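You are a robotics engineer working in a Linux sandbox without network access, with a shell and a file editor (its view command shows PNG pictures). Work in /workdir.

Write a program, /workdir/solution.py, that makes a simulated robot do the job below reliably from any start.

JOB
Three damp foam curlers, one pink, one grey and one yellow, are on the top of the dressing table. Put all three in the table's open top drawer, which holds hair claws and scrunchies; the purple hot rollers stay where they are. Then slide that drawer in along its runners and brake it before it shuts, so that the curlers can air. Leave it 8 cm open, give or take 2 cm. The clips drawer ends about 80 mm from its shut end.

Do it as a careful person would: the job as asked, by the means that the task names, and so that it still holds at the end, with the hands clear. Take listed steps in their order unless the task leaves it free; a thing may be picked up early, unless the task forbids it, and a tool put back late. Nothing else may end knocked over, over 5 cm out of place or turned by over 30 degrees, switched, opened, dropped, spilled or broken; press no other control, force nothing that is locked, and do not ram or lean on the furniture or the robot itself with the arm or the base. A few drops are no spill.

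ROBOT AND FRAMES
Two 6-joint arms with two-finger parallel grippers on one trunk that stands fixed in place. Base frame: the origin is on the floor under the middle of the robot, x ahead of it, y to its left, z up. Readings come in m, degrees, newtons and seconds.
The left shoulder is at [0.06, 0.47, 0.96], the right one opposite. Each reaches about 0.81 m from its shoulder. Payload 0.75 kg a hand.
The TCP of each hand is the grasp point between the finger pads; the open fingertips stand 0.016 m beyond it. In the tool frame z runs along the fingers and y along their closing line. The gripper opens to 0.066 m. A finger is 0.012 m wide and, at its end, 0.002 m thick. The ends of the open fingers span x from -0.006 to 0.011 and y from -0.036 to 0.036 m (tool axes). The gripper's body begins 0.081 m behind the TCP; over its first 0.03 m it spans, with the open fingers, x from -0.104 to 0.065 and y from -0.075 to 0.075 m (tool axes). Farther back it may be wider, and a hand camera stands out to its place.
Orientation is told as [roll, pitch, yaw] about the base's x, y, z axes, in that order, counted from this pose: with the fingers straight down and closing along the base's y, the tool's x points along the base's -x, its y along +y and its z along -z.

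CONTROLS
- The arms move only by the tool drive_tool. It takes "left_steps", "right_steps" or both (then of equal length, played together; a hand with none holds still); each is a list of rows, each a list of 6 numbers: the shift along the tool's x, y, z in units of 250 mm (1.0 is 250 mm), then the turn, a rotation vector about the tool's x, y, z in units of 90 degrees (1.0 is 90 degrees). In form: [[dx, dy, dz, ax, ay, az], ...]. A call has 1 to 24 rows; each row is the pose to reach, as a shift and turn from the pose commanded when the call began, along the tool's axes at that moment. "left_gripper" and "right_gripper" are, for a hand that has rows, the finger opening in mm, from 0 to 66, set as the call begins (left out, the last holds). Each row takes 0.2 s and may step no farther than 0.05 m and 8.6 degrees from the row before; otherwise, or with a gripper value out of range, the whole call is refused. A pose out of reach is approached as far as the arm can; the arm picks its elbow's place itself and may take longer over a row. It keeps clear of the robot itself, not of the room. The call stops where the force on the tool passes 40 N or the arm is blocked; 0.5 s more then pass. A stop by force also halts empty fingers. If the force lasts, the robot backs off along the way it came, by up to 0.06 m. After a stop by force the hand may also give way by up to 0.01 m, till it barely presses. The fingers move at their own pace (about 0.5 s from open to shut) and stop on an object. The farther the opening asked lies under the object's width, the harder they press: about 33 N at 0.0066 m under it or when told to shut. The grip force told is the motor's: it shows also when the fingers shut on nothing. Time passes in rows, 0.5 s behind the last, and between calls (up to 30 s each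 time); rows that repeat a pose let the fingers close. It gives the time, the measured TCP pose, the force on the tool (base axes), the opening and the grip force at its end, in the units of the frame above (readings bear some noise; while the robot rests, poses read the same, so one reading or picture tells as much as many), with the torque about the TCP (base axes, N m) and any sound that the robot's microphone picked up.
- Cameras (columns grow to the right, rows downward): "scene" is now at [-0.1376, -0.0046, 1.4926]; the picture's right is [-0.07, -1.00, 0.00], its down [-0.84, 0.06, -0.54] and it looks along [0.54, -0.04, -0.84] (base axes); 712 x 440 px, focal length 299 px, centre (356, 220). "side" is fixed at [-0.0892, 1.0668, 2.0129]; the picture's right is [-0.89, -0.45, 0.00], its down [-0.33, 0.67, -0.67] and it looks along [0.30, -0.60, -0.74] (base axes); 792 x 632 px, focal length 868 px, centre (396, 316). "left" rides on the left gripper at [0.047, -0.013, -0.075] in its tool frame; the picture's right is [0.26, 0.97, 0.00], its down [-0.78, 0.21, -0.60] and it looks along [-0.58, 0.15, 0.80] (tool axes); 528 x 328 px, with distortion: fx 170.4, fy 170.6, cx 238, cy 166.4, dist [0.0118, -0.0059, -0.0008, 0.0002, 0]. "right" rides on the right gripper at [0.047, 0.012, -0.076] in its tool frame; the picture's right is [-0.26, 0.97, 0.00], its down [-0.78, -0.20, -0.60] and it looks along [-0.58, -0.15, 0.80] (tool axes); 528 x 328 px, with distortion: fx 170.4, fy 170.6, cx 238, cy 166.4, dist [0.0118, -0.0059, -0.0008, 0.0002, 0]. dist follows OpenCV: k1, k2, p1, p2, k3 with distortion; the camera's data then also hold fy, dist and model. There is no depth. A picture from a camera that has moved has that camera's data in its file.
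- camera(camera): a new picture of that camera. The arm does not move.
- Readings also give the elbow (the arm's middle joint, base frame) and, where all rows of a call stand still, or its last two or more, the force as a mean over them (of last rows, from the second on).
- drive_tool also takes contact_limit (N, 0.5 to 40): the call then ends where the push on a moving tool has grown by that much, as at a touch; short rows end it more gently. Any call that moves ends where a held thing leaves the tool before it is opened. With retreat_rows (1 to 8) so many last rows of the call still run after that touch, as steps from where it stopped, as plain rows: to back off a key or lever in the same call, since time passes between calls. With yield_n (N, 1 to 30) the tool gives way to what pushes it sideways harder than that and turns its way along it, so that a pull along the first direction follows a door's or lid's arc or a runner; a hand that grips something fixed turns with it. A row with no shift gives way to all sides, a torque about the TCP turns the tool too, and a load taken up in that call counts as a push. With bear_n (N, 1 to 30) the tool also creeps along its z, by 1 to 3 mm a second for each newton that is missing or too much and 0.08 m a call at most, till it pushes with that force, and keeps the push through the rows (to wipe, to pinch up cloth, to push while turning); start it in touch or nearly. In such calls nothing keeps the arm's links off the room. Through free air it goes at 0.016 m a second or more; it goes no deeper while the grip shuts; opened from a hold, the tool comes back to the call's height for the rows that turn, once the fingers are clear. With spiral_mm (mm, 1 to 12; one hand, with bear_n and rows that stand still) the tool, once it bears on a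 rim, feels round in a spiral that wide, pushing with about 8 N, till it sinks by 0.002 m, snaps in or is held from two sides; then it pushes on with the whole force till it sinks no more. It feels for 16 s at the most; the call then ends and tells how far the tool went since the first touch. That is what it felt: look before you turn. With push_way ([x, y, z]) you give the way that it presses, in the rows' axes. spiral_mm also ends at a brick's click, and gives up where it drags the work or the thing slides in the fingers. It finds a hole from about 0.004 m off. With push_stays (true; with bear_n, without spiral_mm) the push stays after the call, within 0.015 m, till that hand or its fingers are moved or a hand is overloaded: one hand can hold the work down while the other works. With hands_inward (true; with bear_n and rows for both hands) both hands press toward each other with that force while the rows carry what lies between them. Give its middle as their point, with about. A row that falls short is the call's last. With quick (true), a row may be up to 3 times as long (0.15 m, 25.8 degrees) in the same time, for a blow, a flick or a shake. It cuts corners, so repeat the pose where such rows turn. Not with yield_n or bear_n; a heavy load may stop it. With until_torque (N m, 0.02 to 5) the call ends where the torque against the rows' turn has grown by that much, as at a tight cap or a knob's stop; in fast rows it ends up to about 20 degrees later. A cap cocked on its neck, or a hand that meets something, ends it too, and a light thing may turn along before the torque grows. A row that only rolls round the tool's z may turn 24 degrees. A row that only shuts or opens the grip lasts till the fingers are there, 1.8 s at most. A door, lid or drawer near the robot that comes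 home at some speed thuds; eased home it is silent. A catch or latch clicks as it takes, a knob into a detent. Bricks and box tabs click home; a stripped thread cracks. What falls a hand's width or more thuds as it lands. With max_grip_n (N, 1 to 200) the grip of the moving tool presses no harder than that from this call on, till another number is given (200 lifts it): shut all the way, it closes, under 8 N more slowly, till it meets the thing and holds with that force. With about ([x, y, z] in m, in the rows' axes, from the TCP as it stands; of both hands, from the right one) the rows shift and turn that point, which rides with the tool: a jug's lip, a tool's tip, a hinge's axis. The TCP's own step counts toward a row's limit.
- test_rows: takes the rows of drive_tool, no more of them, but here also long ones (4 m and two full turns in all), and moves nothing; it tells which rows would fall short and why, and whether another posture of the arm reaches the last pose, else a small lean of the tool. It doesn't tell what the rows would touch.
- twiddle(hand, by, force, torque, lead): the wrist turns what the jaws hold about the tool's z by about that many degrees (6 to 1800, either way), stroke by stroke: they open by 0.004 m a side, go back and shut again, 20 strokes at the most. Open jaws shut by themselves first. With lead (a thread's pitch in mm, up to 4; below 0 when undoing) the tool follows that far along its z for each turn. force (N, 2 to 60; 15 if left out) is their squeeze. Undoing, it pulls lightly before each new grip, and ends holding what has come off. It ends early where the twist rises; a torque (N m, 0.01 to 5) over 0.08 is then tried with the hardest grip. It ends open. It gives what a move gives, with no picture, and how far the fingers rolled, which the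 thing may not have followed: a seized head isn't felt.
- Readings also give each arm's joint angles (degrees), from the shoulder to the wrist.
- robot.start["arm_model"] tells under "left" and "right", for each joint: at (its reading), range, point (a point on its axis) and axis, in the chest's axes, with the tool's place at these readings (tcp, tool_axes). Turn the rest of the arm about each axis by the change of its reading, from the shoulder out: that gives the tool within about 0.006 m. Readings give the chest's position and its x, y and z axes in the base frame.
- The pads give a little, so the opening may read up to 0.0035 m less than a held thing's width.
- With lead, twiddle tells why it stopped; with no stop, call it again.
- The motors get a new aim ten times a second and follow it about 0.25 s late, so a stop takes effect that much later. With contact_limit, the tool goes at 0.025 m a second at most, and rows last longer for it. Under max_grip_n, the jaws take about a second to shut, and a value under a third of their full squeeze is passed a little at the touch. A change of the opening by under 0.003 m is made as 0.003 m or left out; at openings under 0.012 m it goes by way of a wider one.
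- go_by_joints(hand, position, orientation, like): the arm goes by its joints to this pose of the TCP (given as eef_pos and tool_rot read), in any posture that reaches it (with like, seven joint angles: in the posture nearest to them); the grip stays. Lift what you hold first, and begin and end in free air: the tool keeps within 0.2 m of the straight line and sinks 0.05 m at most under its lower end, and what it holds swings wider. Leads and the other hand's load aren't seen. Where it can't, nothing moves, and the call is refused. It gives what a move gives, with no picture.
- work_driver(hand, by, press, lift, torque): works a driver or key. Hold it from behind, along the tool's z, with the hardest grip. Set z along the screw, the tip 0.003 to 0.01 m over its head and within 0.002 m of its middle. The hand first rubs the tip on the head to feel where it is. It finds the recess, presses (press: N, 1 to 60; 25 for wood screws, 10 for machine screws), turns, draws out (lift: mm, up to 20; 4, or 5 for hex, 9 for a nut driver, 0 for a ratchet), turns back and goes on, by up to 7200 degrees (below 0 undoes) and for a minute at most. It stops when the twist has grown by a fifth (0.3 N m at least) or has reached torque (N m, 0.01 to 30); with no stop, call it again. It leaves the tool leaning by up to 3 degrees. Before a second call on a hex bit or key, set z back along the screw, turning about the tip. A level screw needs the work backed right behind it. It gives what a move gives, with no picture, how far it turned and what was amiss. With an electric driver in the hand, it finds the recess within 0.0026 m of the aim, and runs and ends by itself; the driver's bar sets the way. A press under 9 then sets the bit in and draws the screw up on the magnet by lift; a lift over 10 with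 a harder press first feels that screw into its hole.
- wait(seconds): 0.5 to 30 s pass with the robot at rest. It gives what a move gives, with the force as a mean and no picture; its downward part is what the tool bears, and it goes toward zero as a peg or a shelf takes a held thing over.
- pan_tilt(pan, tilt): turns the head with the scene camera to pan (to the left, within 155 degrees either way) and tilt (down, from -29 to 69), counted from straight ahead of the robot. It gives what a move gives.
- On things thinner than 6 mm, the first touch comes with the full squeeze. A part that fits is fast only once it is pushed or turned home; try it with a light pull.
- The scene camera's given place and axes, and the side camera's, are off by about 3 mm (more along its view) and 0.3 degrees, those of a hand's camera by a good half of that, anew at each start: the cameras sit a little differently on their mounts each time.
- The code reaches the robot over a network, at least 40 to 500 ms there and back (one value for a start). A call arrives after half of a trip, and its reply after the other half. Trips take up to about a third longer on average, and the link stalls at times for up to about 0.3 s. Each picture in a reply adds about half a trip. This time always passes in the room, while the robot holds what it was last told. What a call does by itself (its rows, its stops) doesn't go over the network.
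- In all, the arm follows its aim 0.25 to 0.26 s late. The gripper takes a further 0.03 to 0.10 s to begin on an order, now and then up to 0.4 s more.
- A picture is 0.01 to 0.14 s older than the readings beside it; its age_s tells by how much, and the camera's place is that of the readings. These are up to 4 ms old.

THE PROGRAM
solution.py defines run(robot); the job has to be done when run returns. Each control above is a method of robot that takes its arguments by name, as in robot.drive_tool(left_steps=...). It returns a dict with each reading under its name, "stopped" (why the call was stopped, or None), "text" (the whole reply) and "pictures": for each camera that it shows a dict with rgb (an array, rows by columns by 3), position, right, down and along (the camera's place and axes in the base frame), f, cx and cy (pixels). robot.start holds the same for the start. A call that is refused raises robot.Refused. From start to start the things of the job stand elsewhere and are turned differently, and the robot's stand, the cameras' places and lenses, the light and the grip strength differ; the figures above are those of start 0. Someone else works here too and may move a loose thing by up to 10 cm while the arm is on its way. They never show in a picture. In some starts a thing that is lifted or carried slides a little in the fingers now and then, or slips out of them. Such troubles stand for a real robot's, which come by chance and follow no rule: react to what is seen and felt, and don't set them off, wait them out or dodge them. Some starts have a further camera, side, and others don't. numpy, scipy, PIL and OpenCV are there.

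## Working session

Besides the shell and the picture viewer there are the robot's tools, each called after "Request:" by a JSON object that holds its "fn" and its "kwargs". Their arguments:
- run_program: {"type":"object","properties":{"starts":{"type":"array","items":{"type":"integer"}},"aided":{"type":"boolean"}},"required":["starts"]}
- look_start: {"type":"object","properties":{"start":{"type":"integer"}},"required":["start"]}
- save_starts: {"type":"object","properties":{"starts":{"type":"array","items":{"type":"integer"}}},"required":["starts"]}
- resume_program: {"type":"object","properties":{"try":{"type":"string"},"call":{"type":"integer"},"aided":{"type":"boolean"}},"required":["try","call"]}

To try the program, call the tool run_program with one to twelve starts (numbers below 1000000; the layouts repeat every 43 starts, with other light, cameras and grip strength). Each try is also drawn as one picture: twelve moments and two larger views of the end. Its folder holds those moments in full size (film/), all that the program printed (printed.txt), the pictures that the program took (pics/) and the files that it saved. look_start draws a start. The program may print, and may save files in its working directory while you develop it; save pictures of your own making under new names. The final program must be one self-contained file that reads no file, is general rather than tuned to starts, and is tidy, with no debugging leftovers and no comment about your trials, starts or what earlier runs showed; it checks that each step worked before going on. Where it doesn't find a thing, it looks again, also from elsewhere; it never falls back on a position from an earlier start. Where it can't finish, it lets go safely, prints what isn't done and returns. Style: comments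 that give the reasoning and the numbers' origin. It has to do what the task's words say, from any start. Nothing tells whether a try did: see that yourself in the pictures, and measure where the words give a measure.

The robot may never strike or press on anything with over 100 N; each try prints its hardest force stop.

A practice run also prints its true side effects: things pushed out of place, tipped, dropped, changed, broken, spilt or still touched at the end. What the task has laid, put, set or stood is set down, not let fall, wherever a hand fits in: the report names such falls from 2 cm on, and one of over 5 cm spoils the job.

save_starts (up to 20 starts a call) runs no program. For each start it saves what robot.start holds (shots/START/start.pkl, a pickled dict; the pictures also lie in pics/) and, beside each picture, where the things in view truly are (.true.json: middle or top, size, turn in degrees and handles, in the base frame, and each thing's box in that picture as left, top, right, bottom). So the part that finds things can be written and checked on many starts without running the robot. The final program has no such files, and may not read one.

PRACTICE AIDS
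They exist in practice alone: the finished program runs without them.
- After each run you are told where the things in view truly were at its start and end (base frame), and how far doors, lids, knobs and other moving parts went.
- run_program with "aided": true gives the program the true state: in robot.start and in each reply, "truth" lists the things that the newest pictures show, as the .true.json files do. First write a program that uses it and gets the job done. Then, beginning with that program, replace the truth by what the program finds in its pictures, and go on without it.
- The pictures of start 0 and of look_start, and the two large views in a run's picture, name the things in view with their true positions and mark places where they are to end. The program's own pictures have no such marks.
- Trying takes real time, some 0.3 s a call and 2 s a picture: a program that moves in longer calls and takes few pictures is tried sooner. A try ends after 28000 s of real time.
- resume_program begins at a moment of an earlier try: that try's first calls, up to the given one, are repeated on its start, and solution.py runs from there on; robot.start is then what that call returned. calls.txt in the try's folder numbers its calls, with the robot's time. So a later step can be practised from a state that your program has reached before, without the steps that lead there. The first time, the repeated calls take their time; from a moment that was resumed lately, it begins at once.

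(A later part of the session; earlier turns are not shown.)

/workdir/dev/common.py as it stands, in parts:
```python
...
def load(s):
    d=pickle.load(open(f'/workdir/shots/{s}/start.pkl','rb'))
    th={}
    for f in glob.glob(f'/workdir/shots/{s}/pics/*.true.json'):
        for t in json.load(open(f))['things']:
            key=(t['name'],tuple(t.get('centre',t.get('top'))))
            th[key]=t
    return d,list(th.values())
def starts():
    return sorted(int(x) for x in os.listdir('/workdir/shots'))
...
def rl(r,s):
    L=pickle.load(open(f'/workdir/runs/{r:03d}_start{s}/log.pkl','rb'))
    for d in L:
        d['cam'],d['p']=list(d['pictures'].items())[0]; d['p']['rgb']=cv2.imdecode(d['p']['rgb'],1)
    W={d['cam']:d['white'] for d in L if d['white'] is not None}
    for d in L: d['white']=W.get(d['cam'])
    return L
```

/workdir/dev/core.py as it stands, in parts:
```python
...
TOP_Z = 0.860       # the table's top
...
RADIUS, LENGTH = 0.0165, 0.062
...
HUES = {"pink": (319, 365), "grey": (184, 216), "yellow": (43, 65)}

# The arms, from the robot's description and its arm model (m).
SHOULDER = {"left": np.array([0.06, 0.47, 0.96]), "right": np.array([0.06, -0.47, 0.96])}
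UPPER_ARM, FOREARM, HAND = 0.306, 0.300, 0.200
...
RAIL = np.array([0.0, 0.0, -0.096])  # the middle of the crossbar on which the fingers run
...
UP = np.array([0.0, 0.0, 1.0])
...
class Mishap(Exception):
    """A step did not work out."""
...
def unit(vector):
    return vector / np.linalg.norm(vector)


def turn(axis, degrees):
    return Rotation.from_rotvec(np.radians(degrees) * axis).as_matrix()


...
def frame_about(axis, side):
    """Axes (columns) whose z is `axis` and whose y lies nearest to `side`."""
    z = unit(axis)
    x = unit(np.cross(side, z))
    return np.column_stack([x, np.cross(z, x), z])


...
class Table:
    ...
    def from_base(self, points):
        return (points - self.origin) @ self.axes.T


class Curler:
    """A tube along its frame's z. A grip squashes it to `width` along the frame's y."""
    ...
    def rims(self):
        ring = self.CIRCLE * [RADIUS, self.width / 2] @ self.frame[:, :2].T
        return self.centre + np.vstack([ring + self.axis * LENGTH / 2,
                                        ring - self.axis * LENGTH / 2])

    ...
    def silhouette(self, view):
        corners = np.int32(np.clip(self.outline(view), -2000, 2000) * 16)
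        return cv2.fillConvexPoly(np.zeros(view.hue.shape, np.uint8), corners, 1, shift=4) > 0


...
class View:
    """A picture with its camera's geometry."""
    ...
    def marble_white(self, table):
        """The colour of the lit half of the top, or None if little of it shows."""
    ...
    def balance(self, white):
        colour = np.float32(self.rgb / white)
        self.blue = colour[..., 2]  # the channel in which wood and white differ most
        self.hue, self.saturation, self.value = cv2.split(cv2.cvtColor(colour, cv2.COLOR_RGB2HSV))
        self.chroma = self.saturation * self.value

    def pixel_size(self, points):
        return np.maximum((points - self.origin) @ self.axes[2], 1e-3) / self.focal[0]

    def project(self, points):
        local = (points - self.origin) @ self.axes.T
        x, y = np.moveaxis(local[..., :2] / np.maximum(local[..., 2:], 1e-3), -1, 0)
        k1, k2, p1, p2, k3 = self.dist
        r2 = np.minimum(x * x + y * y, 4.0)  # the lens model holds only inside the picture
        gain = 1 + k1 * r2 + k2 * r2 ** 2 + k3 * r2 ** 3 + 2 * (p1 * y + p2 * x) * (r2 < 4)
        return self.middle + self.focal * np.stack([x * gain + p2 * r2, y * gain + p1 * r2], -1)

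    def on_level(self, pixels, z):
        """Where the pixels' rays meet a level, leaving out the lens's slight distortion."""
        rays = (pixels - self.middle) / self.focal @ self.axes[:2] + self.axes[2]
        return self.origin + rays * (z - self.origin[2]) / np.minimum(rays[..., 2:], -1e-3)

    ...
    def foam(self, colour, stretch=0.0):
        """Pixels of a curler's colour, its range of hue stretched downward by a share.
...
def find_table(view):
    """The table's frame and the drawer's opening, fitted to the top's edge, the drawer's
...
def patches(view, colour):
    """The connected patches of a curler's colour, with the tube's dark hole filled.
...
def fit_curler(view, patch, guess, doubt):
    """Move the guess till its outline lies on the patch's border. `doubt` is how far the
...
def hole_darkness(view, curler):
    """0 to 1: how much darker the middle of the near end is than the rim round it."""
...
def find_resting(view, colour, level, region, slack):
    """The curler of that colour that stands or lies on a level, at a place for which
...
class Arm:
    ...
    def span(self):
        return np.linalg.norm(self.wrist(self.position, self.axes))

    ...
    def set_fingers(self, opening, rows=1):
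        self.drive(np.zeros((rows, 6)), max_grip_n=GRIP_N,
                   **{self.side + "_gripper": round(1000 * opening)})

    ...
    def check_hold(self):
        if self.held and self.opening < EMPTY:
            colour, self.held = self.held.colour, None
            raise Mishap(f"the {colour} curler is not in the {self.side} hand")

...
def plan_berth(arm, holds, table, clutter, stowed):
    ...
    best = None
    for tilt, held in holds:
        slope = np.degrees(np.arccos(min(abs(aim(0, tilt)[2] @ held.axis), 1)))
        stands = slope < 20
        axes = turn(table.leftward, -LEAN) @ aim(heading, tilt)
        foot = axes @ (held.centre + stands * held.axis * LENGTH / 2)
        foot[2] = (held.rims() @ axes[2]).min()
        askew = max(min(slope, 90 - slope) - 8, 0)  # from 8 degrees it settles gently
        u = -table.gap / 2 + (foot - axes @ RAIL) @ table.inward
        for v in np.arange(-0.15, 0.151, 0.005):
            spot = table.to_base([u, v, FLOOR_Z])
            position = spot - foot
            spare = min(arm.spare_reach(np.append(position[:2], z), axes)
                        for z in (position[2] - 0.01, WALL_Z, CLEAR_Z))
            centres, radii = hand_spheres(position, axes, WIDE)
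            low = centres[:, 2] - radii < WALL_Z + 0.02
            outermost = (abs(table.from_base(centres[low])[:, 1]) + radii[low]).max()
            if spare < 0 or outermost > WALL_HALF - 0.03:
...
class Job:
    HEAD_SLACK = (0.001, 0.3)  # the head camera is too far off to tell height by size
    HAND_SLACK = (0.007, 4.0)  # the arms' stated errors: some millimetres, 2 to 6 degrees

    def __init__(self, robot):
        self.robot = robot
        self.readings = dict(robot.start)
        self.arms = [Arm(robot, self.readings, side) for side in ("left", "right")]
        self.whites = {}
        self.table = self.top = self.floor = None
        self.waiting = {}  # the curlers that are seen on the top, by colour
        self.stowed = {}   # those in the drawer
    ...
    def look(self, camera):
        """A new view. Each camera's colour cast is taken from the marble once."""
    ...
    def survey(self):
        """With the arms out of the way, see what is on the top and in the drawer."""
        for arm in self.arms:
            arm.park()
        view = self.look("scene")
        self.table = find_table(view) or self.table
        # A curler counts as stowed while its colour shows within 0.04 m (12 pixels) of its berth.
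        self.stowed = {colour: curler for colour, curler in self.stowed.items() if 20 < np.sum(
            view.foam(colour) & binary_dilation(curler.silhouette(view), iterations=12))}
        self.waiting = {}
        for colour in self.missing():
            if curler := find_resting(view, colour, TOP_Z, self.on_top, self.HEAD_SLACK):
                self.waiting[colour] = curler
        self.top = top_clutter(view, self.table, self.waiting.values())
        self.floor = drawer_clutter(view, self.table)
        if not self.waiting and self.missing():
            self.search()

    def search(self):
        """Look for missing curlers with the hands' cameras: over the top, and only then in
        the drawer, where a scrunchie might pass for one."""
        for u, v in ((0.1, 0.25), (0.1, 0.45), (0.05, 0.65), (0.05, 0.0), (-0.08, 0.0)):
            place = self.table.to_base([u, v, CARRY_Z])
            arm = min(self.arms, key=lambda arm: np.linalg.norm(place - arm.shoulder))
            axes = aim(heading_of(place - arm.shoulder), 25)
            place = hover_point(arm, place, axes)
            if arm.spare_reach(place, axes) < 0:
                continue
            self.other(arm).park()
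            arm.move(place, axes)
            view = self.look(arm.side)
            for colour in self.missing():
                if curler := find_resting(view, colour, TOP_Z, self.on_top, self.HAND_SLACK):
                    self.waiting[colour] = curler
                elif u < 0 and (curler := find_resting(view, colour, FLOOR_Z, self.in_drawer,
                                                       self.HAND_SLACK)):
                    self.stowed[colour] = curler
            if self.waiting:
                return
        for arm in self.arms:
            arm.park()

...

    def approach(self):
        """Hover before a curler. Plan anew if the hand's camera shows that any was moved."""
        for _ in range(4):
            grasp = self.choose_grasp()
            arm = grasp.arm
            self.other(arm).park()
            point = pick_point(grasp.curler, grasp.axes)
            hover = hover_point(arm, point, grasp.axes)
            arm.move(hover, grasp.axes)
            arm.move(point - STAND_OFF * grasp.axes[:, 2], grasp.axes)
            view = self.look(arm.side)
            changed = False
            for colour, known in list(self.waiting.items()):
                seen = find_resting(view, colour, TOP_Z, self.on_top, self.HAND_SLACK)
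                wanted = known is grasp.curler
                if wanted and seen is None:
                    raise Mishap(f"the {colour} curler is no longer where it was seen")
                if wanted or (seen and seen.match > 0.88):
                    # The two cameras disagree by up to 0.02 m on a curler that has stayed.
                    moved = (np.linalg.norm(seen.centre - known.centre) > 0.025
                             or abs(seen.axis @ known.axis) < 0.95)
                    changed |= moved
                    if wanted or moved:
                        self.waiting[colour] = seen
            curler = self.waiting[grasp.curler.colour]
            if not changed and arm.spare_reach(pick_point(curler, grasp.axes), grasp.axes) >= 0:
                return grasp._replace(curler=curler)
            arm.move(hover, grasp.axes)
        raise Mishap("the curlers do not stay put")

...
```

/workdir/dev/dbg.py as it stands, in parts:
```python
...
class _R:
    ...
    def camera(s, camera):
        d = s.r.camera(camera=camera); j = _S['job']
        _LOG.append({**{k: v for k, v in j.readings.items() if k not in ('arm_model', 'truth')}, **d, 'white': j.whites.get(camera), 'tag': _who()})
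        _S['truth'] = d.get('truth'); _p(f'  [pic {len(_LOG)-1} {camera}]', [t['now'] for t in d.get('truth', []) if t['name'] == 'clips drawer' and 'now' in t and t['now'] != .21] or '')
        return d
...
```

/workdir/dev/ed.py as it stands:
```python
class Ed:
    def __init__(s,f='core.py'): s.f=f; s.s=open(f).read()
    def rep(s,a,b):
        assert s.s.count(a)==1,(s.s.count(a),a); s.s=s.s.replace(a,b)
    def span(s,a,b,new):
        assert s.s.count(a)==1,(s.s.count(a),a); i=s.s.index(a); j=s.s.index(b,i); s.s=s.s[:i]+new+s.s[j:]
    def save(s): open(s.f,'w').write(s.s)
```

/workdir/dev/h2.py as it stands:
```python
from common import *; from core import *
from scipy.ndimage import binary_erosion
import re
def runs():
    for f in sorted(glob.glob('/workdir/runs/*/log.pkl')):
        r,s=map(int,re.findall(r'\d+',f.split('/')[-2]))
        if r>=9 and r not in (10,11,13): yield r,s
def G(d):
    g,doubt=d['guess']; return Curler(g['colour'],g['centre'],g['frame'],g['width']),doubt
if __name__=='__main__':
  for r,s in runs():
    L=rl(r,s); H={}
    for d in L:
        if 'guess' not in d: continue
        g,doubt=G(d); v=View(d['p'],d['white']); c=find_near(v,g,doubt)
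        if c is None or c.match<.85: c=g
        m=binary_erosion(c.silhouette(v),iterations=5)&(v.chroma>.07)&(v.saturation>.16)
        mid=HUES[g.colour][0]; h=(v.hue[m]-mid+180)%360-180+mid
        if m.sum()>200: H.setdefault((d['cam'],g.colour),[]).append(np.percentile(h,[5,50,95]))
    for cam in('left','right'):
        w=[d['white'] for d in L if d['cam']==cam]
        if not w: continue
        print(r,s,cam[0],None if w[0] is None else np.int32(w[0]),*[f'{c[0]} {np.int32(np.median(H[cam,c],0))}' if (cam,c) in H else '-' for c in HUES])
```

```bash
cd /workdir/dev && python3 - <<'E'
from ed import Ed
e=Ed()
e.rep('''        u = -table.gap / 2 + (foot - axes @ RAIL) @ table.inward
''','''        # The soft wrist leans some 2 degrees less than it reads: 0.004 m at the rail.
        u = -table.gap / 2 + (foot - axes @ RAIL) @ table.inward - 0.004
''')
e.rep('''    def on_level(self, pixels, z):''','''    def shows(self, points):
        pixels = self.project(points)
        return np.all((pixels > 0) & (pixels < self.hue.shape[::-1]))

    def on_level(self, pixels, z):''')
e.span('''            view = self.look(arm.side)
            changed = False''','''            curler = self.waiting[grasp.curler.colour]''','''            changed = self.look_again(arm, grasp.curler)
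''')
e.rep('''    def approach(self):''','''    def look_again(self, arm, wanted):
        """Take the wanted curler's place from the hand's camera. Tells whether that curler
        or a neighbour in full view was moved."""
        view, changed = self.look(arm.side), False
        for colour, known in list(self.waiting.items()):
            seen = find_resting(view, colour, TOP_Z, self.on_top, self.HAND_SIGHT)
            # The two cameras disagree by up to 0.025 m on a curler that has stayed.
            moved = seen and np.linalg.norm(seen.centre - known.centre) > 0.025
            if known is wanted:
                if seen is None:
                    raise Mishap(f"the {colour} curler is no longer where it was seen")
                self.waiting[colour] = seen
                changed |= moved or abs(seen.axis @ known.axis) < 0.95
            elif moved and seen.match > 0.88 and view.shows(seen.rims()):
                self.waiting[colour], changed = seen, True
        return changed

    def approach(self):''')
e.rep('''    HEAD_SLACK = (0.001, 0.3)  # the head camera is too far off to tell height by size
    HAND_SLACK = (0.007, 4.0)  # the arms' stated errors: some millimetres, 2 to 6 degrees
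''','''    # The head camera is too far off to tell height by size; a hand's has the arm's stated
    # errors. Beyond its range a curler is under 7 pixels wide, or 15 at a grazing angle.
    HEAD_SIGHT = Sight(height=0.001, tilt=0.3, range=1.5)
    HAND_SIGHT = Sight(height=0.007, tilt=4.0, range=0.45)
''')
e.s=e.s.replace('HEAD_SLACK','HEAD_SIGHT').replace('HAND_SLACK','HAND_SIGHT')
e.save()
E
sed -n '/^def find_resting/,/^def find_near/p' core.py
```

```text
def find_resting(view, colour, level, region, slack):
    """The curler of that colour that stands or lies on a level, at a place for which
    `region` holds, or None. `slack` is the camera's error in height (m) and in tilt."""
    height, tilt = slack
    best_score, best = 0.0, None
    for patch in patches(view, colour):
        pixel = np.argwhere(patch).mean(0)[::-1]
        centre = view.on_level(pixel, level + LENGTH / 2)
        # A side view has 2 RADIUS LENGTH; an end view or a half hidden one has less, and
        # wide lenses stretch what lies near their edge.
        size = patch.sum() * view.pixel_size(centre) ** 2 / (2 * RADIUS * LENGTH)
        if not (region(centre) and 0.25 < size < 4):
            continue
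        fits = [fit_curler(view, patch, Curler(colour, centre, np.eye(3)),
                           (0.03, 0.03, height, tilt, tilt))]
        for heading in (0, 60, 120):
            lying = Curler(colour, view.on_level(pixel, level + RADIUS),
                           frame_about(turn(UP, heading)[:, 0], UP))
            fits.append(fit_curler(view, patch, lying, (0.03, height, 0.03, tilt, 60)))
        for curler in fits:
            # Standing, or lying along the view, it has much the same outline: the place
            # of the hole decides, and in doubt it still stands.
            score = curler.match + 0.4 * hole_darkness(view, curler) + 0.04 * curler.upright
            if curler.match > 0.65 and score > best_score:
                best_score, best = score, curler
    return best


def find_near(view, guess, doubt):
```

```bash
cd /workdir/dev && python3 - <<'E'
from ed import Ed
e=Ed()
e.s=e.s.replace('HEAD_SIGHT','HEAD_SLACK').replace('HAND_SIGHT','HAND_SLACK')
e.span('''    # The head camera is too far off to tell height by size; a hand's''','''
    def __init__(self, robot):''','''    HEAD_SLACK = (0.001, 0.3)  # the head camera is too far off to tell height by size
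    HAND_SLACK = (0.007, 4.0)  # the arms' stated errors: some millimetres, 2 to 6 degrees
''')
e.rep('''        if not (region(centre) and 0.25 < size < 4):
''','''        steep = unit(view.origin - centre)[2] > 0.34  # under 20 degrees the place is a guess
        if not (steep and region(centre) and 0.25 < size < 4):
''')
e.span('''        """As the giver eases''','''    # ---- setting it down''','''        """As the giver eases, the foam flattens the other way. The taker's fingers follow
        it by 0.002 m or more if they are on it, and the giver steadies it till they have."""
        before = taker.opening
        for _ in range(3):
            giver.set_fingers(giver.opening + 0.0035, rows=4)
            taker.check_hold()
            if taker.opening > before - 0.001:
                raise Mishap(f"the {taker.side} hand is not on the curler")
            if taker.opening < giver.opening - 0.004:
                return

''')
e.save()
E
cat > h5.py <<'E'
# false positives: all candidates of find_resting, split by distance to true curlers
from common import *; import core; from core import *
from h2 import runs
np.set_printoptions(precision=2,suppress=True,linewidth=200)
class R: pass
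_p=core.patches
def cands(v,col,j,slack):
    o=[]
    for p in list(_p(v,col)):
        core.patches=lambda *a:[p]
        c=core.find_resting(v,col,TOP_Z,j.on_top,slack)
        if c: o.append(c)
    core.patches=_p; return o
M={c:[] for c in HUES}
for s in starts():
    d,th=load(s); r=R(); r.start=d; j=Job(r); v=View(d['pictures']['scene']); j.table=t=find_table(v); v.balance(v.marble_white(t))
    T=np.array([x['centre'] for x in th if x['name']=='foam curler'])
    for col in HUES:
        for c in cands(v,col,j,j.HEAD_SLACK):
            if np.linalg.norm(T-c.centre,axis=1).min()>.04: print('FP',s,col,t.from_base(c.centre),round(c.match,2),round(hole_darkness(v,c),2),c.upright)
        c=find_resting(v,col,TOP_Z,j.on_top,j.HEAD_SLACK)
        if c: M[col].append((c.match,hole_darkness(v,c),c.upright,np.linalg.norm(T-c.centre,axis=1).min()*1000))
for c in M: print(c,len(M[c]),np.percentile(np.array(M[c],float),[0,10,50,100],axis=0).T)
for r,s in runs():
    L=rl(r,s); j=None; known={}
    for k,d in enumerate(L):
        v=View(d['p'],d['white'])
        if j is None: q=R(); q.start=d; j=Job(q); j.table=find_table(v)
        if not any(w in d['tag'] for w in('survey','approach','search')): continue
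        for col in HUES:
            C=cands(v,col,j,j.HEAD_SLACK if d['cam']=='scene' else j.HAND_SLACK)
            if col not in known and C: known[col]=max(C,key=lambda c:c.match).centre
            for c in C:
                if np.linalg.norm(c.centre-known[col])>.035 and r!=14: print(f'{r}:{s}:{k}',d['cam'],col,j.table.from_base(c.centre),round(np.linalg.norm(c.centre-known[col]),2),'m',round(c.match,2),round(hole_darkness(v,c),2),c.upright)
E
python3 h5.py > h5.txt; wc -l h5.txt; awk '!s[$1 $2 $3]++' h5.txt | cut -c1-100
```

```text
197 h5.txt
FP 0 grey [ 0.18 -0.28  0.89] 0.86 0.0 True
FP 3 yellow [ 0.35 -0.26  0.89] 0.7 0.34 True
FP 9 grey [ 0.18 -0.27  0.89] 0.81 0.0 True
FP 15 pink [0.26 0.75 0.88] 0.92 0.0 False
FP 15 grey [0.06 0.94 0.88] 0.83 0.01 False
FP 19 pink [0.18 0.56 0.88] 0.67 0.0 False
FP 21 grey [ 0.24 -0.23  0.88] 0.67 0.08 False
FP 22 pink [0.26 0.75 0.89] 0.82 0.07 True
FP 23 yellow [0.16 0.45 0.88] 0.71 0.58 False
FP 26 grey [ 0.18 -0.26  0.89] 0.66 0.02 True
FP 27 grey [ 0.2  -0.26  0.88] 0.69 0.03 False
FP 31 yellow [ 0.13 -0.23  0.88] 0.72 0.0 False
pink 40 [[  0.87   0.9    0.94   0.97]
 [  0.09   0.27   0.4    0.47]
 [  1.     1.     1.     1.  ]
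 [  1.58   1.95   5.14 333.08]]
grey 38 [[ 0.81  0.91  0.94  0.98]
 [ 0.08  0.29  0.39  0.57]
 [ 0.39  1.98  6.47 18.83]]
yellow 39 [[ 0.78  0.9   0.94  0.99]
 [ 0.08  0.33  0.42  0.52]
 [ 0.    1.    1.    1.  ]
 [ 0.68  2.27  6.12 33.39]]
9:0:4 scene pink [0.12 0.19 0.89] 0.1 m 0.93 0.25 True
9:0:5 left pink [0.12 0.18 0.89] 0.11 m 0.98 0.55 True
9:0:16 scene pink [0.12 0.19 0.89] 0.1 m 0.91 0.25 True
9:0:17 left pink [0.11 0.18 0.89] 0.1 m 0.98 0.68 True
9:0:28 scene pink [0.12 0.19 0.89] 0.1 m 0.92 0.25 True
9:0:29 left pink [0.11 0.18 0.89] 0.1 m 0.98 0.79 True
9:19:1 scene grey [ 0.1  -0.08  0.88] 0.53 m 0.69 0.0 False
9:19:13 scene grey [ 0.26 -0.22  0.88] 0.67 m 0.66 0.27 False
9:19:14 left grey [ 0.07 -0.1   0.86] 0.56 m 0.86 0.14 False
9:19:25 scene grey [ 0.1  -0.08  0.88] 0.53 m 0.67 0.0 False
9:19:37 scene grey [ 0.1  -0.08  0.88] 0.53 m 0.66 0.0 False
9:21:1 scene grey [ 0.24 -0.23  0.88] 0.55 m 0.81 0.1 False
9:21:8 scene grey [ 0.24 -0.23  0.88] 0.55 m 0.79 0.1 False
9:21:9 left grey [ 0.27 -0.16  0.88] 0.48 m 0.72 1.0 False
9:21:15 scene grey [ 0.24 -0.23  0.88] 0.55 m 0.82 0.12 False
9:21:22 scene grey [ 0.24 -0.23  0.88] 0.55 m 0.84 0.1 False
9:39:1 scene pink [0.25 0.74 0.89] 0.44 m 0.7 0.26 True
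9:39:1 scene yellow [ 0.13 -0.22  0.88] 0.72 m 0.66 0.24 False
9:39:8 scene pink [0.25 0.76 0.88] 0.45 m 0.68 0.0 False
9:39:11 scene pink [0.25 0.74 0.89] 0.44 m 0.71 0.0 True
9:39:11 scene grey [0.17 0.31 0.89] 0.08 m 0.72 0.39 True
9:39:11 scene yellow [ 0.13 -0.23  0.88] 0.72 m 0.68 0.05 False
9:39:12 left pink [0.22 0.61 0.89] 0.31 m 0.7 0.04 False
9:39:13 left pink [0.24 0.63 0.89] 0.34 m 0.67 0.0 False
9:39:14 left pink [0.08 0.66 0.88] 0.3 m 0.69 0.38 True
9:39:14 left grey [0.16 0.3  0.89] 0.08 m 0.96 0.51 True
9:39:25 scene pink [0.24 0.76 0.88] 0.45 m 0.79 0.0 False
9:39:25 scene grey [0.16 0.31 0.89] 0.07 m 0.73 0.4 True
9:39:26 left grey [0.16 0.32 0.87] 0.07 m 0.97 0.69 True
9:39:32 scene pink [0.24 0.76 0.88] 0.45 m 0.81 0.0 False
12:10:4 scene yellow [0.13 0.36 0.89] 0.05 m 0.87 0.36 True
12:10:5 left yellow [0.13 0.36 0.89] 0.06 m 0.97 0.62 True
12:10:18 left pink [0.09 0.69 0.89] 0.45 m 0.68 1.0 True
12:15:23 scene yellow [ 0.13 -0.23  0.88] 0.59 m 0.69 0.21 False
12:22:12 scene grey [ 0.24 -0.23  0.88] 0.57 m 0.68 0.0 False
12:31:1 scene pink [0.09 0.82 0.89] 0.49 m 0.79 0.34 True
12:31:7 scene pink [0.09 0.82 0.89] 0.49 m 0.82 0.33 True
12:31:7 scene grey [ 0.25 -0.23  0.88] 0.65 m 0.69 0.01 False
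12:31:8 left pink [0.14 0.56 0.89] 0.22 m 0.7 1.0 True
12:31:18 scene pink [0.09 0.82 0.89] 0.49 m 0.79 0.34 True
12:31:18 scene yellow [ 0.13 -0.23  0.88] 0.65 m 0.77 0.0 False
12:31:29 scene pink [0.1  0.83 0.89] 0.49 m 0.76 0.35 True
12:31:29 scene grey [ 0.25 -0.23  0.88] 0.65 m 0.73 0.0 False
12:7:1 scene grey [ 0.23 -0.23  0.88] 0.73 m 0.72 0.0 False
12:7:15 scene pink [0.07 0.37 0.89] 0.09 m 0.93 0.4 True
12:7:16 left pink [0.07 0.37 0.89] 0.08 m 0.98 0.67 True
15:45:5 scene pink [0.09 0.17 0.89] 0.07 m 0.93 0.33 True
15:47:2 left pink [0.19 0.57 0.89] 0.24 m 0.74 1.0 True
15:47:6 scene grey [ 0.24 -0.23  0.88] 0.6 m 0.73 0.03 False
15:47:6 scene yellow [0.04 0.46 0.89] 0.06 m 0.96 0.48 True
15:47:17 scene grey [ 0.24 -0.23  0.88] 0.6 m 0.7 0.0 False
15:47:17 scene yellow [0.04 0.46 0.89] 0.06 m 0.96 0.48 True
15:47:18 left yellow [0.04 0.46 0.89] 0.06 m 0.97 0.53 True
15:47:28 scene grey [ 0.24 -0.23  0.88] 0.6 m 0.77 0.0 False
15:48:26 scene grey [0.11 0.38 0.89] 0.08 m 0.94 0.42 True
15:48:27 left grey [0.12 0.38 0.88] 0.07 m 0.97 0.65 True
15:49:1 scene grey [ 0.1  -0.07  0.88] 0.4 m 0.66 0.07 False
15:49:4 scene yellow [0.13 0.34 0.89] 0.06 m 0.97 0.4 True
15:49:5 left yellow [0.13 0.35 0.89] 0.04 m 0.97 0.51 True
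15:49:15 scene grey [ 0.1  -0.07  0.88] 0.4 m 0.66 0.05 False
15:49:15 scene yellow [0.13 0.34 0.89] 0.06 m 0.97 0.4 True
15:49:16 left yellow [0.13 0.35 0.89] 0.05 m 0.96 0.58 True
15:54:1 scene yellow [ 0.12 -0.23  0.88] 0.61 m 0.73 0.07 False
15:54:12 scene yellow [ 0.13 -0.23  0.88] 0.61 m 0.76 0.03 False
15:61:27 scene yellow [0.08 0.36 0.89] 0.1 m 0.96 0.49 True
15:61:28 left yellow [0.08 0.36 0.89] 0.1 m 0.96 0.64 True
15:68:17 scene grey [ 0.25 -0.23  0.88] 0.68 m 0.72 0.11 False
15:68:17 scene yellow [ 0.13 -0.23  0.88] 0.71 m 0.78 0.0 False
15:68:18 left grey [0.07 0.33 0.89] 0.08 m 0.97 0.64 True
15:68:28 scene yellow [ 0.13 -0.23  0.88] 0.71 m 0.79 0.0 False
15:68:39 scene yellow [ 0.13 -0.23  0.88] 0.71 m 0.79 0.0 False
16:45:2 left pink [0.08 0.18 0.89] 0.06 m 0.98 0.47 True
16:45:8 scene pink [0.09 0.19 0.89] 0.05 m 0.95 0.37 True
16:45:9 left pink [0.07 0.18 0.89] 0.06 m 0.98 0.54 True
16:67:10 scene yellow [0.21 0.44 0.89] 0.06 m 0.86 0.33 True
16:67:11 left yellow [0.2  0.43 0.9 ] 0.05 m 0.97 0.36 True
16:67:21 scene yellow [0.21 0.44 0.89] 0.06 m 0.86 0.33 True
16:67:22 left pink [0.27 0.72 0.88] 0.38 m 0.69 0.0 False
16:67:22 left yellow [0.2  0.43 0.89] 0.05 m 0.97 0.51 True
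16:69:1 scene grey [ 0.1  -0.08  0.88] 0.44 m 0.66 0.07 False
16:69:12 scene grey [ 0.1  -0.08  0.88] 0.44 m 0.65 0.08 False
16:69:37 scene grey [ 0.1  -0.08  0.88] 0.44 m 0.65 0.07 False
16:69:37 scene yellow [0.07 0.33 0.89] 0.19 m 0.97 0.45 True
16:69:38 left yellow [0.06 0.32 0.89] 0.2 m 0.95 0.67 True
16:71:1 scene yellow [ 0.13 -0.23  0.88] 0.58 m 0.72 0.0 False
16:71:6 scene yellow [ 0.12 -0.22  0.88] 0.58 m 0.72 0.0 False
16:71:11 scene yellow [0.12 0.29 0.89] 0.07 m 0.86 0.4 True
16:71:12 left yellow [0.11 0.29 0.88] 0.06 m 0.98 0.47 True
16:71:17 scene yellow [0.12 0.28 0.89] 0.07 m 0.91 0.4 True
16:71:18 left yellow [0.11 0.29 0.89] 0.07 m 0.96 0.67 True
16:71:28 scene yellow [ 0.13 -0.22  0.88] 0.58 m 0.71 0.0 False
16:72:1 scene grey [ 0.24 -0.23  0.88] 0.73 m 0.82 0.0 False
16:77:1 scene grey [ 0.1  -0.07  0.88] 0.53 m 0.68 0.0 False
16:77:12 scene grey [ 0.1  -0.07  0.88] 0.53 m 0.67 0.0 False
16:77:13 left grey [ 0.08 -0.05  0.9 ] 0.51 m 0.75 0.0 True
16:77:22 scene grey [ 0.1  -0.07  0.88] 0.53 m 0.65 0.0 False
16:77:34 scene grey [ 0.1  -0.07  0.88] 0.53 m 0.68 0.0 False
16:77:35 left grey [ 0.08 -0.05  0.89] 0.51 m 0.72 0.0 True
16:77:40 left pink [0.21 0.68 0.87] 0.46 m 0.72 1.0 False
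16:77:41 scene grey [ 0.1  -0.07  0.88] 0.53 m 0.65 0.0 False
16:77:42 left grey [ 0.08 -0.05  0.89] 0.51 m 0.75 0.0 True
16:77:49 scene grey [ 0.1  -0.07  0.88] 0.53 m 0.65 0.0 False
16:77:50 left grey [ 0.09 -0.07  0.87] 0.53 m 0.76 0.14 False
16:77:55 left pink [0.18 0.85 0.87] 0.61 m 0.74 0.62 False
16:77:55 left grey [0.08 0.93 0.87] 0.48 m 0.72 0.0 False
16:77:56 left pink [0.1  0.72 0.87] 0.47 m 0.86 1.0 False
16:77:58 scene grey [ 0.1  -0.07  0.88] 0.53 m 0.68 0.0 False
16:77:59 left grey [ 0.09 -0.06  0.88] 0.52 m 0.71 0.14 False
16:77:60 left pink [0.2  0.11 0.88] 0.21 m 0.76 0.36 False
16:77:61 scene grey [ 0.1  -0.07  0.88] 0.53 m 0.67 0.0 False
16:77:62 left grey [ 0.09 -0.06  0.87] 0.52 m 0.65 0.23 False
16:77:68 scene grey [ 0.1  -0.07  0.88] 0.53 m 0.68 0.0 False
16:77:69 left grey [ 0.09 -0.07  0.87] 0.53 m 0.72 0.14 False
16:77:75 scene grey [ 0.1  -0.07  0.88] 0.53 m 0.67 0.0 False
16:77:76 left grey [ 0.09 -0.08  0.87] 0.53 m 0.74 0.14 False
16:77:81 left pink [0.22 0.76 0.87] 0.54 m 0.66 0.0 False
16:77:82 scene grey [ 0.1  -0.07  0.88] 0.53 m 0.65 0.0 False
16:77:83 left grey [ 0.09 -0.06  0.87] 0.52 m 0.68 0.19 False
16:78:1 scene grey [ 0.1  -0.08  0.88] 0.54 m 0.67 0.02 False
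16:78:7 scene grey [ 0.1  -0.08  0.88] 0.54 m 0.67 0.03 False
16:78:18 scene grey [ 0.1  -0.08  0.88] 0.54 m 0.66 0.03 False
16:78:29 scene grey [ 0.1  -0.08  0.88] 0.54 m 0.66 0.03 False
```

```bash
cd /workdir/dev && cat > h6.py <<'E'
from common import *; import core; from core import *; from mont import mont
from h2 import runs
np.set_printoptions(precision=2,suppress=True,linewidth=200)
class R: pass
W=[];H=[]
for r,s in runs():
    L=rl(r,s); j=None
    for k,d in enumerate(L):
        v=View(d['p'],d['white'])
        if j is None: q=R(); q.start=d; j=Job(q); j.table=find_table(v)
        if 'approach' in d['tag'] and k+1<len(L) and 'guess' in L[k+1]:
            col=L[k+1]['guess'][0]['colour']; c=find_resting(v,col,TOP_Z,j.on_top,j.HAND_SLACK)
            m=c.silhouette(v); W.append((c.match,hole_darkness(v,c),v.foam(col)[m].mean()))
            if c.match<.95 or not c.upright or W[-1][1]<.35: print(f'{r}:{s}:{k}',col,c.upright,np.array(W[-1]))
        if 'survey' in d['tag'] and r==14:
            for col in HUES:
                c=find_resting(v,col,TOP_Z,j.on_top,j.HEAD_SLACK)
                if c and not c.upright: print('   head',f'{r}:{s}:{k}',col,j.table.from_base(c.centre),round(c.match,2),round(hole_darkness(v,c),2))
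print(len(W),np.percentile(W,[0,3,10,50],axis=0).T)
ims=[]
for r,s,k in((12,31,1),(12,31,29),(9,39,25),(9,21,8)):
    d=rl(r,s)[k]; v=View(d['p'],d['white']); im=cv2.resize(d['p']['rgb'][120:250,130:540],None,fx=3,fy=3,interpolation=cv2.INTER_CUBIC)
    for col,c in zip(HUES,((255,0,0),(0,0,255),(0,255,0))):
        for p in patches(v,col): cv2.drawContours(im,cv2.findContours(cv2.resize(np.uint8(p)[120:250,130:540],None,fx=3,fy=3,interpolation=0),1,2)[0],-1,c,1)
    ims.append(im)
cv2.imwrite('v/a.png',np.vstack(ims[1:])[...,::-1])
E
python3 h6.py
```

```text
Traceback (most recent call last):
  File "/workdir/dev/h6.py", line 13, in <module>
    m=c.silhouette(v); W.append((c.match,hole_darkness(v,c),v.foam(col)[m].mean()))
      ^^^^^^^^^^^^
AttributeError: 'NoneType' object has no attribute 'silhouette'
```

View /workdir/dev/v/a.png

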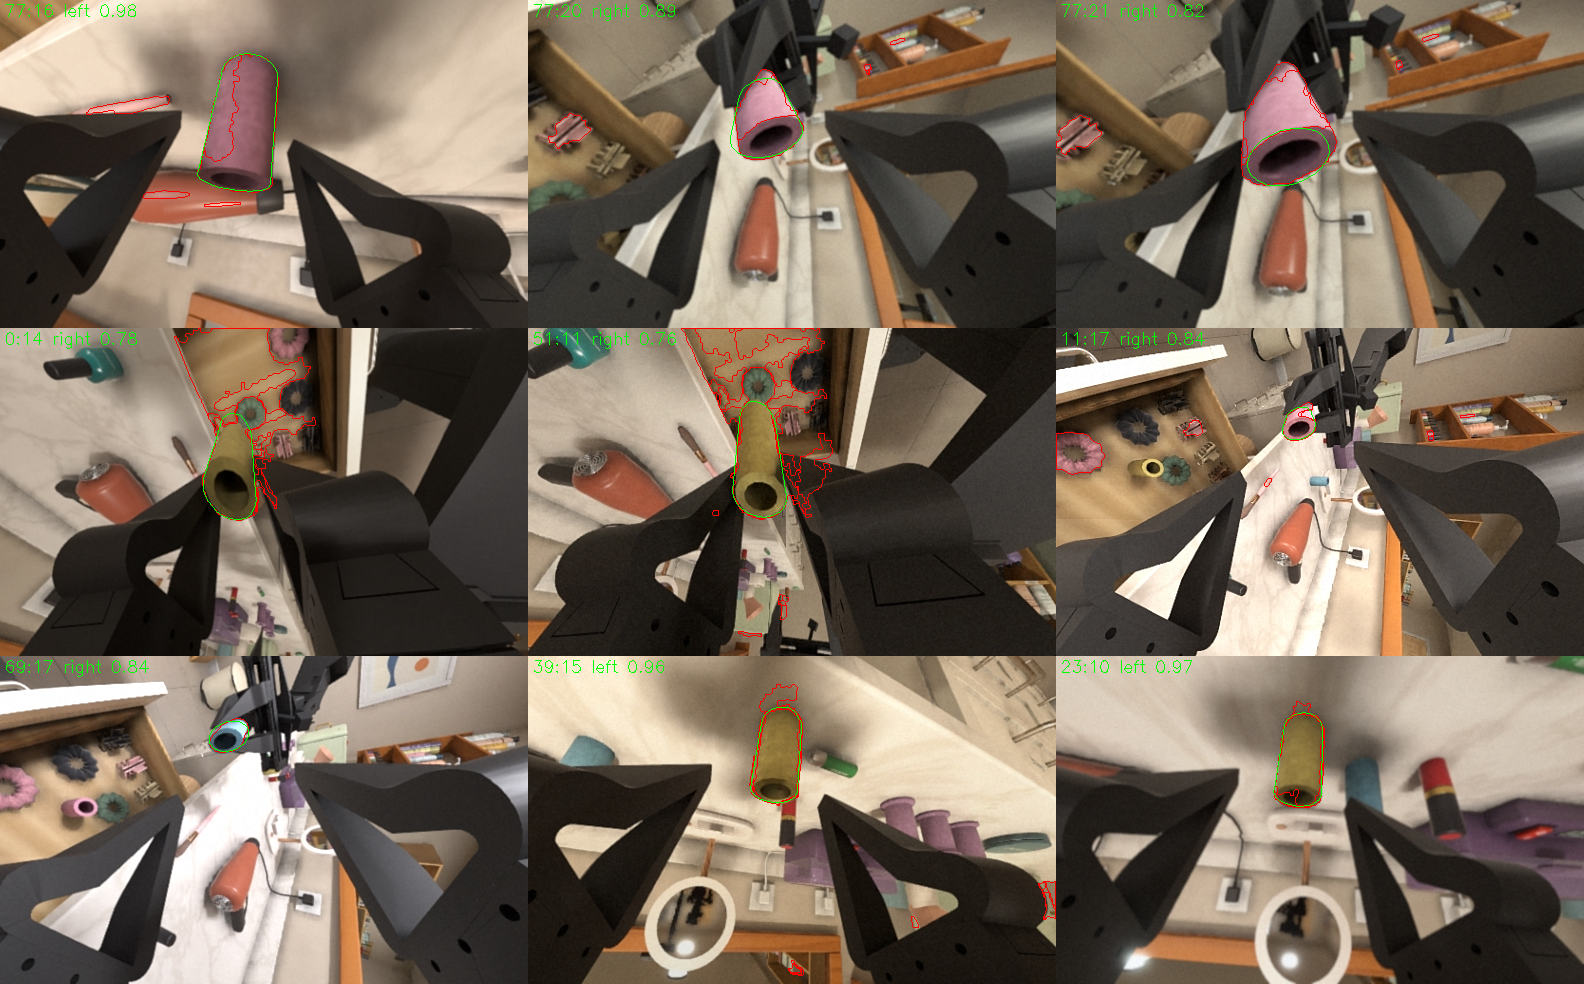

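```bash
cd /workdir/dev && sed -i "s/^            m=c.silhouette/            if c is None: print('NONE',r,s,k,col); continue\n            m=c.silhouette/" h6.py && python3 h6.py
```

```text
NONE 12 7 27 grey
   head 14:11:10 pink [0.08 0.32 0.88] 0.93 0.36
   head 14:11:21 pink [0.08 0.31 0.88] 0.96 0.37
14:11:22 pink False [0.97 0.51 0.99]
   head 14:12:18 pink [0.11 0.25 0.88] 0.96 0.23
14:12:19 pink False [0.97 0.58 0.96]
   head 14:23:20 grey [0.13 0.41 0.88] 0.94 0.03
14:23:21 grey False [0.96 0.53 0.94]
   head 14:23:30 grey [0.13 0.41 0.88] 0.91 0.02
14:23:31 grey False [0.97 0.58 0.94]
   head 14:23:40 grey [0.13 0.41 0.88] 0.93 0.0
14:23:41 grey False [0.97 0.52 0.97]
   head 14:23:50 grey [0.13 0.41 0.88] 0.91 0.02
14:23:51 grey False [0.97 0.54 0.97]
   head 14:23:60 grey [0.13 0.41 0.88] 0.92 0.0
14:23:61 grey False [0.98 0.44 0.99]
   head 14:23:70 grey [0.13 0.41 0.88] 0.92 0.0
14:23:71 grey False [0.97 0.4  0.96]
   head 14:23:80 grey [0.14 0.41 0.88] 0.95 0.0
   head 14:33:6 pink [0.08 0.26 0.88] 0.93 0.31
14:33:7 pink False [0.98 0.54 1.  ]
   head 14:33:17 grey [0.23 0.28 0.88] 0.96 0.38
   head 14:33:23 grey [0.23 0.28 0.88] 0.94 0.39
14:33:24 grey False [0.98 0.29 0.98]
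   head 14:33:29 grey [ 0.1  -0.08  0.88] 0.66 0.11
   head 14:4:8 yellow [0.1  0.49 0.88] 0.94 0.05
   head 14:4:11 yellow [0.1  0.49 0.88] 0.93 0.05
   head 14:4:22 yellow [0.1  0.49 0.88] 0.94 0.04
   head 14:4:27 pink [0.2  0.31 0.88] 0.98 0.11
   head 14:4:27 yellow [0.1  0.49 0.88] 0.93 0.05
14:4:30 yellow False [0.97 0.56 0.99]
   head 14:4:45 pink [0.2  0.31 0.88] 0.98 0.11
14:4:46 pink False [0.98 0.74 0.99]
   head 14:4:55 pink [0.2  0.31 0.88] 0.96 0.14
   head 14:4:55 yellow [ 0.13 -0.23  0.88] 0.82 0.0
14:4:56 pink False [0.97 0.76 0.98]
   head 14:9:6 grey [0.18 0.37 0.88] 0.92 0.34
   head 14:9:12 grey [0.18 0.37 0.88] 0.93 0.35
   head 14:9:17 grey [0.18 0.37 0.88] 0.96 0.37
   head 14:9:23 grey [0.18 0.37 0.88] 0.95 0.36
14:9:24 grey False [0.98 0.53 1.  ]
   head 14:9:33 grey [0.18 0.37 0.88] 0.95 0.37
14:9:34 grey False [0.97 0.55 1.  ]
   head 14:9:43 grey [0.18 0.37 0.88] 0.94 0.37
14:9:44 grey False [0.98 0.54 1.  ]
   head 14:9:53 grey [0.18 0.37 0.88] 0.94 0.38
14:9:54 grey False [0.98 0.53 1.  ]
   head 14:9:63 grey [0.18 0.37 0.88] 0.95 0.38
14:9:64 grey False [0.97 0.52 1.  ]
   head 14:9:73 grey [0.18 0.37 0.88] 0.94 0.37
NONE 15 49 27 grey
15:51:24 grey True [0.98 0.31 0.99]
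15:56:2 yellow True [0.95 0.67 0.93]
150 [[0.95 0.96 0.96 0.97]
 [0.29 0.42 0.48 0.63]
 [0.74 0.9  0.95 0.99]]
```

View /workdir/dev/v/a.png

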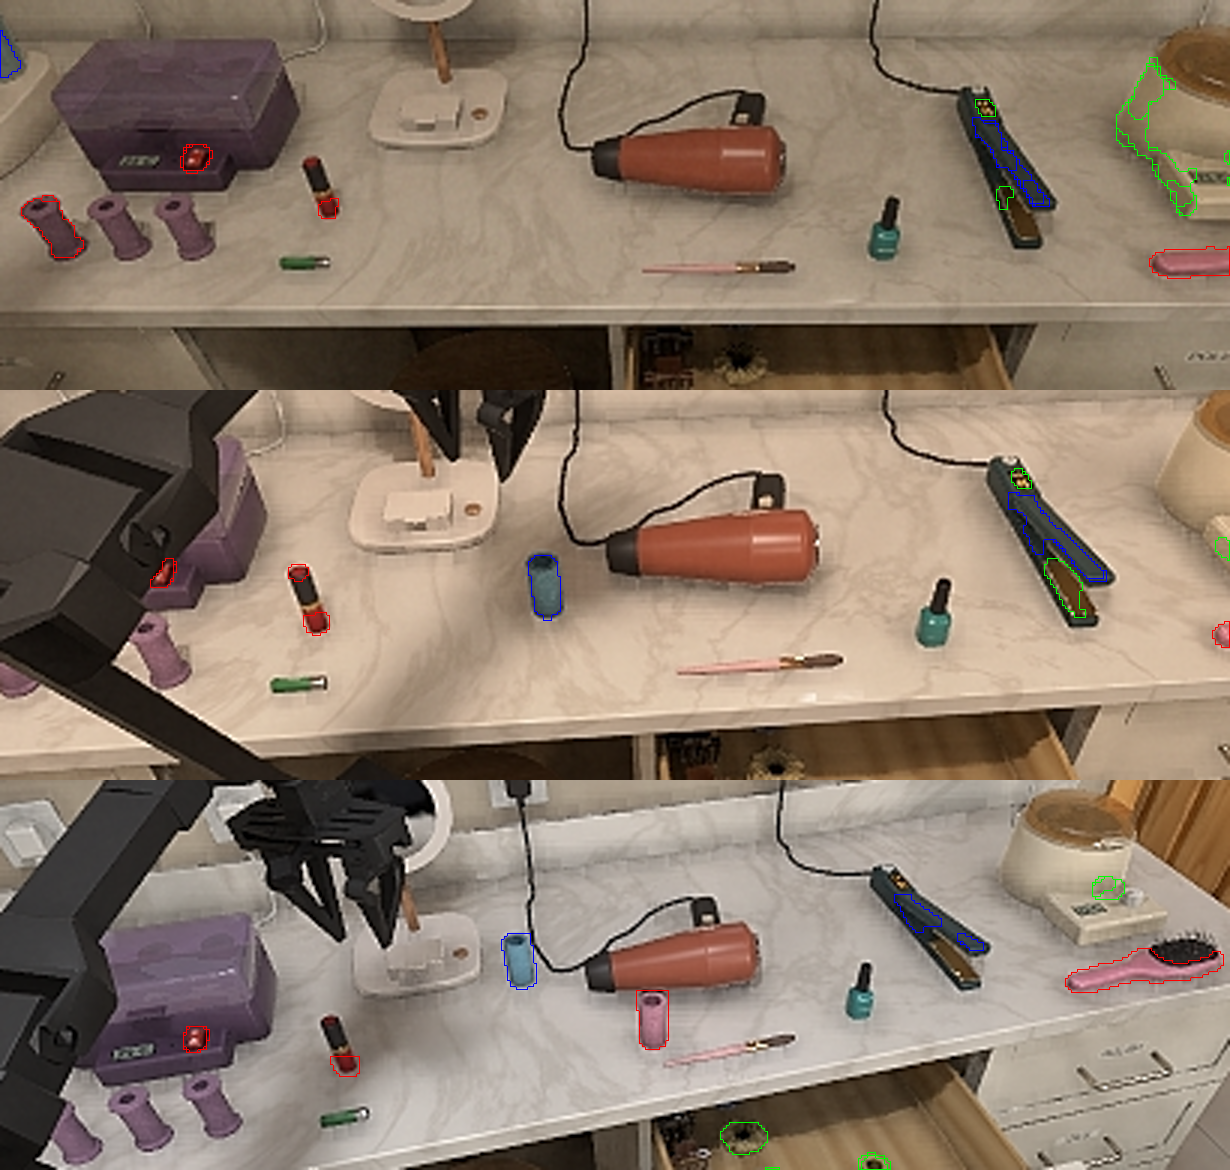

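```bash
cd /workdir/runs; grep -B4 -A2 "pic 27 " 012_start7/trace.txt 015_start49/trace.txt | cut -c1-200
```

```text
012_start7/trace.txt-     plan_grasp left grey pitch 70 swing 45 open 0.052 score 7.4 
012_start7/trace.txt-     plan_grasp None 
012_start7/trace.txt-205.3 l approach<pick at [ 152  454 1017] err [1.6 3.9 3.6] 1deg F [-18  10   0] op 0.0659 q [ 26  34  72 -74  63  97] 
012_start7/trace.txt-206.5 l approach<pick at [156 449 942] err [-6.2 -2.4  1.5] 1deg F [ 1 -1  4] op 0.0659 q [ 26  41  74 -80  61 110] 
012_start7/trace.txt:  [pic 27 left] 
012_start7/trace.txt-     find_resting grey [228.7 507.  888.4] tilt 3 m 0.98 tool [ 20.6   5.  104.9] [68.   6.4] 
012_start7/trace.txt-208.1 l fingers (0.052,) 0.054 0.0477 0.0 
--
015_start49/trace.txt-     plan_grasp left grey pitch 65 swing 30 open 0.066 score 23.0 
015_start49/trace.txt-     plan_grasp None 
015_start49/trace.txt-231.2 l approach<pick at [  91  309 1012] err [6.1 7.1 5.4] 2deg F [-14  13   0] op 0.0656 q [ 39  34  69 -67  43  82] 
015_start49/trace.txt-232.6 l approach<pick at [ 94 300 951] err [-8.  -2.6  0.5] 1deg F [ 3 -2  6] op 0.0656 q [ 39  40  73 -78  40  98] 
015_start49/trace.txt:  [pic 27 left] 
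015_start49/trace.txt-     find_resting grey [182.7 328.6 888.9] tilt 1 m 0.98 tool [ 19.3  15.7 109.2] [64.6  3. ] 
015_start49/trace.txt-234.8 l close_in<pick at [129 319 921] err [ 8.1 -1.4 -1.4] 1deg F [-17  12   2] op 0.0656 q [ 35  46  67 -78  37  95] 
```

```bash
cd /workdir/dev && python3 - <<'E'
from ed import Ed
e=Ed()
e.span('def find_resting','def find_near','''def find_resting(view, colour, level, region, sight):
    """The curler of that colour that stands or lies in full view on a level, at a place
    for which `region` holds, or None."""
    best_score, best = 0.0, None
    for patch in patches(view, colour):
        pixel = np.argwhere(patch).mean(0)[::-1]
        centre = view.on_level(pixel, level + LENGTH / 2)
        # A side view has 2 RADIUS LENGTH; an end view or a half hidden one has less, and
        # wide lenses stretch what lies near their edge.
        size = patch.sum() * view.pixel_size(centre) ** 2 / (2 * RADIUS * LENGTH)
        near = np.linalg.norm(centre - view.origin) < sight.range
        if not (near and region(centre) and 0.25 < size < 4):
            continue
        fits = [fit_curler(view, patch, Curler(colour, centre, np.eye(3)),
                           (0.03, 0.03, sight.height, sight.tilt, sight.tilt))]
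        for heading in (0, 60, 120):
            lying = Curler(colour, view.on_level(pixel, level + RADIUS),
                           frame_about(turn(UP, heading)[:, 0], UP))
            fits.append(fit_curler(view, patch, lying, (0.03, sight.height, 0.03, sight.tilt, 60)))
        for curler in fits:
            # Standing, or lying along the view, it has much the same outline: the place
            # of the hole decides, and in doubt it still stands.
            score = curler.match + 0.4 * hole_darkness(view, curler) + 0.04 * curler.upright
            if score > best_score and view.shows(curler.rims()):
                best_score, best = score, curler
    return best if best and best.match > sight.match else None


''')
e.span('''    HEAD_SLACK = (''','''    def __init__(self, robot):''','')
e.s=e.s.replace('self.HEAD_SLACK','HEAD_SIGHT').replace('self.HAND_SLACK','HAND_SIGHT')
e.rep('''
# The arms, from''','''
# How a camera sees a curler: its errors in height (m) and tilt (degrees), its range (m) and
# the least overlap with a curler's outline, which tells it from the spool-shaped hot rollers
# and the bottles. The head camera is too far off to judge height by size, and has only
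# 10 pixels across a curler. A hand's camera has the arm's stated errors.
Sight = namedtuple("Sight", "height tilt range match")
HEAD_SIGHT = Sight(0.001, 0.3, 1.5, 0.84)
HAND_SIGHT = Sight(0.007, 4.0, 0.5, 0.9)

# The arms, from''')
e.rep('''            elif moved and seen.match > 0.88 and view.shows(seen.rims()):''','''            elif moved:''')
e.save()
E
sed -i 's/j\.HEAD_SLACK/HEAD_SIGHT/g; s/j\.HAND_SLACK/HAND_SIGHT/g' h5.py h6.py; grep -n "SLACK" *.py | grep -v core_old | cut -c1-120; python3 h5.py > h5.txt;  awk '!s[$1 $2 $3]++' h5.txt | cut -c1-100 | awk '{ if ($0 !~ / 0\.(0[0-9]|1|11) m /) print }'; python3 h6.py | grep -v "head\|False"
```

```text
t5.py:11:        c=find_resting(v,col,TOP_Z,j.on_top,j.HEAD_SLACK)
t6.py:10:        c=find_resting(v,col,TOP_Z,j.on_top,j.HEAD_SLACK)
t7.py:10:c=find_resting(v,'pink',TOP_Z,j.on_top,j.HEAD_SLACK); x,y=np.int32(v.project(c.centre))
t7.py:15:            c=find_resting(v,col,TOP_Z,j.on_top,j.HEAD_SLACK)
FP 0 grey [ 0.18 -0.28  0.89] 0.86 0.0 True
FP 15 pink [0.26 0.75 0.88] 0.92 0.0 False
FP 22 pink [0.26 0.75 0.89] 0.84 0.09 True
pink 40 [[  0.87   0.9    0.94   0.97]
 [  0.09   0.27   0.4    0.47]
 [  1.     1.     1.     1.  ]
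 [  1.58   1.95   5.14 333.08]]
grey 36 [[ 0.84  0.91  0.94  0.98]
 [ 0.19  0.31  0.4   0.57]
 [ 0.39  1.97  6.47 17.82]]
yellow 37 [[ 0.85  0.91  0.94  0.99]
 [ 0.17  0.34  0.42  0.52]
 [ 0.    1.    1.    1.  ]
 [ 0.68  2.12  5.95 33.39]]
9:39:14 left pink [0.08 0.66 0.88] 0.3 m 0.91 0.29 True
16:69:37 scene yellow [0.07 0.33 0.89] 0.19 m 0.97 0.45 True
16:69:38 left yellow [0.06 0.32 0.89] 0.2 m 0.95 0.67 True
NONE 9 1 26 pink
NONE 9 14 26 pink
NONE 9 19 26 grey
NONE 9 39 26 grey
12:7:27 grey True [0.98 0.   0.99]
NONE 14 11 6 pink
NONE 14 23 16 grey
15:49:27 grey True [0.98 0.21 0.99]
15:51:24 grey True [0.98 0.31 0.99]
15:56:2 yellow True [0.95 0.67 0.93]
146 [[0.95 0.96 0.96 0.97]
 [0.   0.41 0.47 0.63]
 [0.74 0.9  0.95 0.99]]
```

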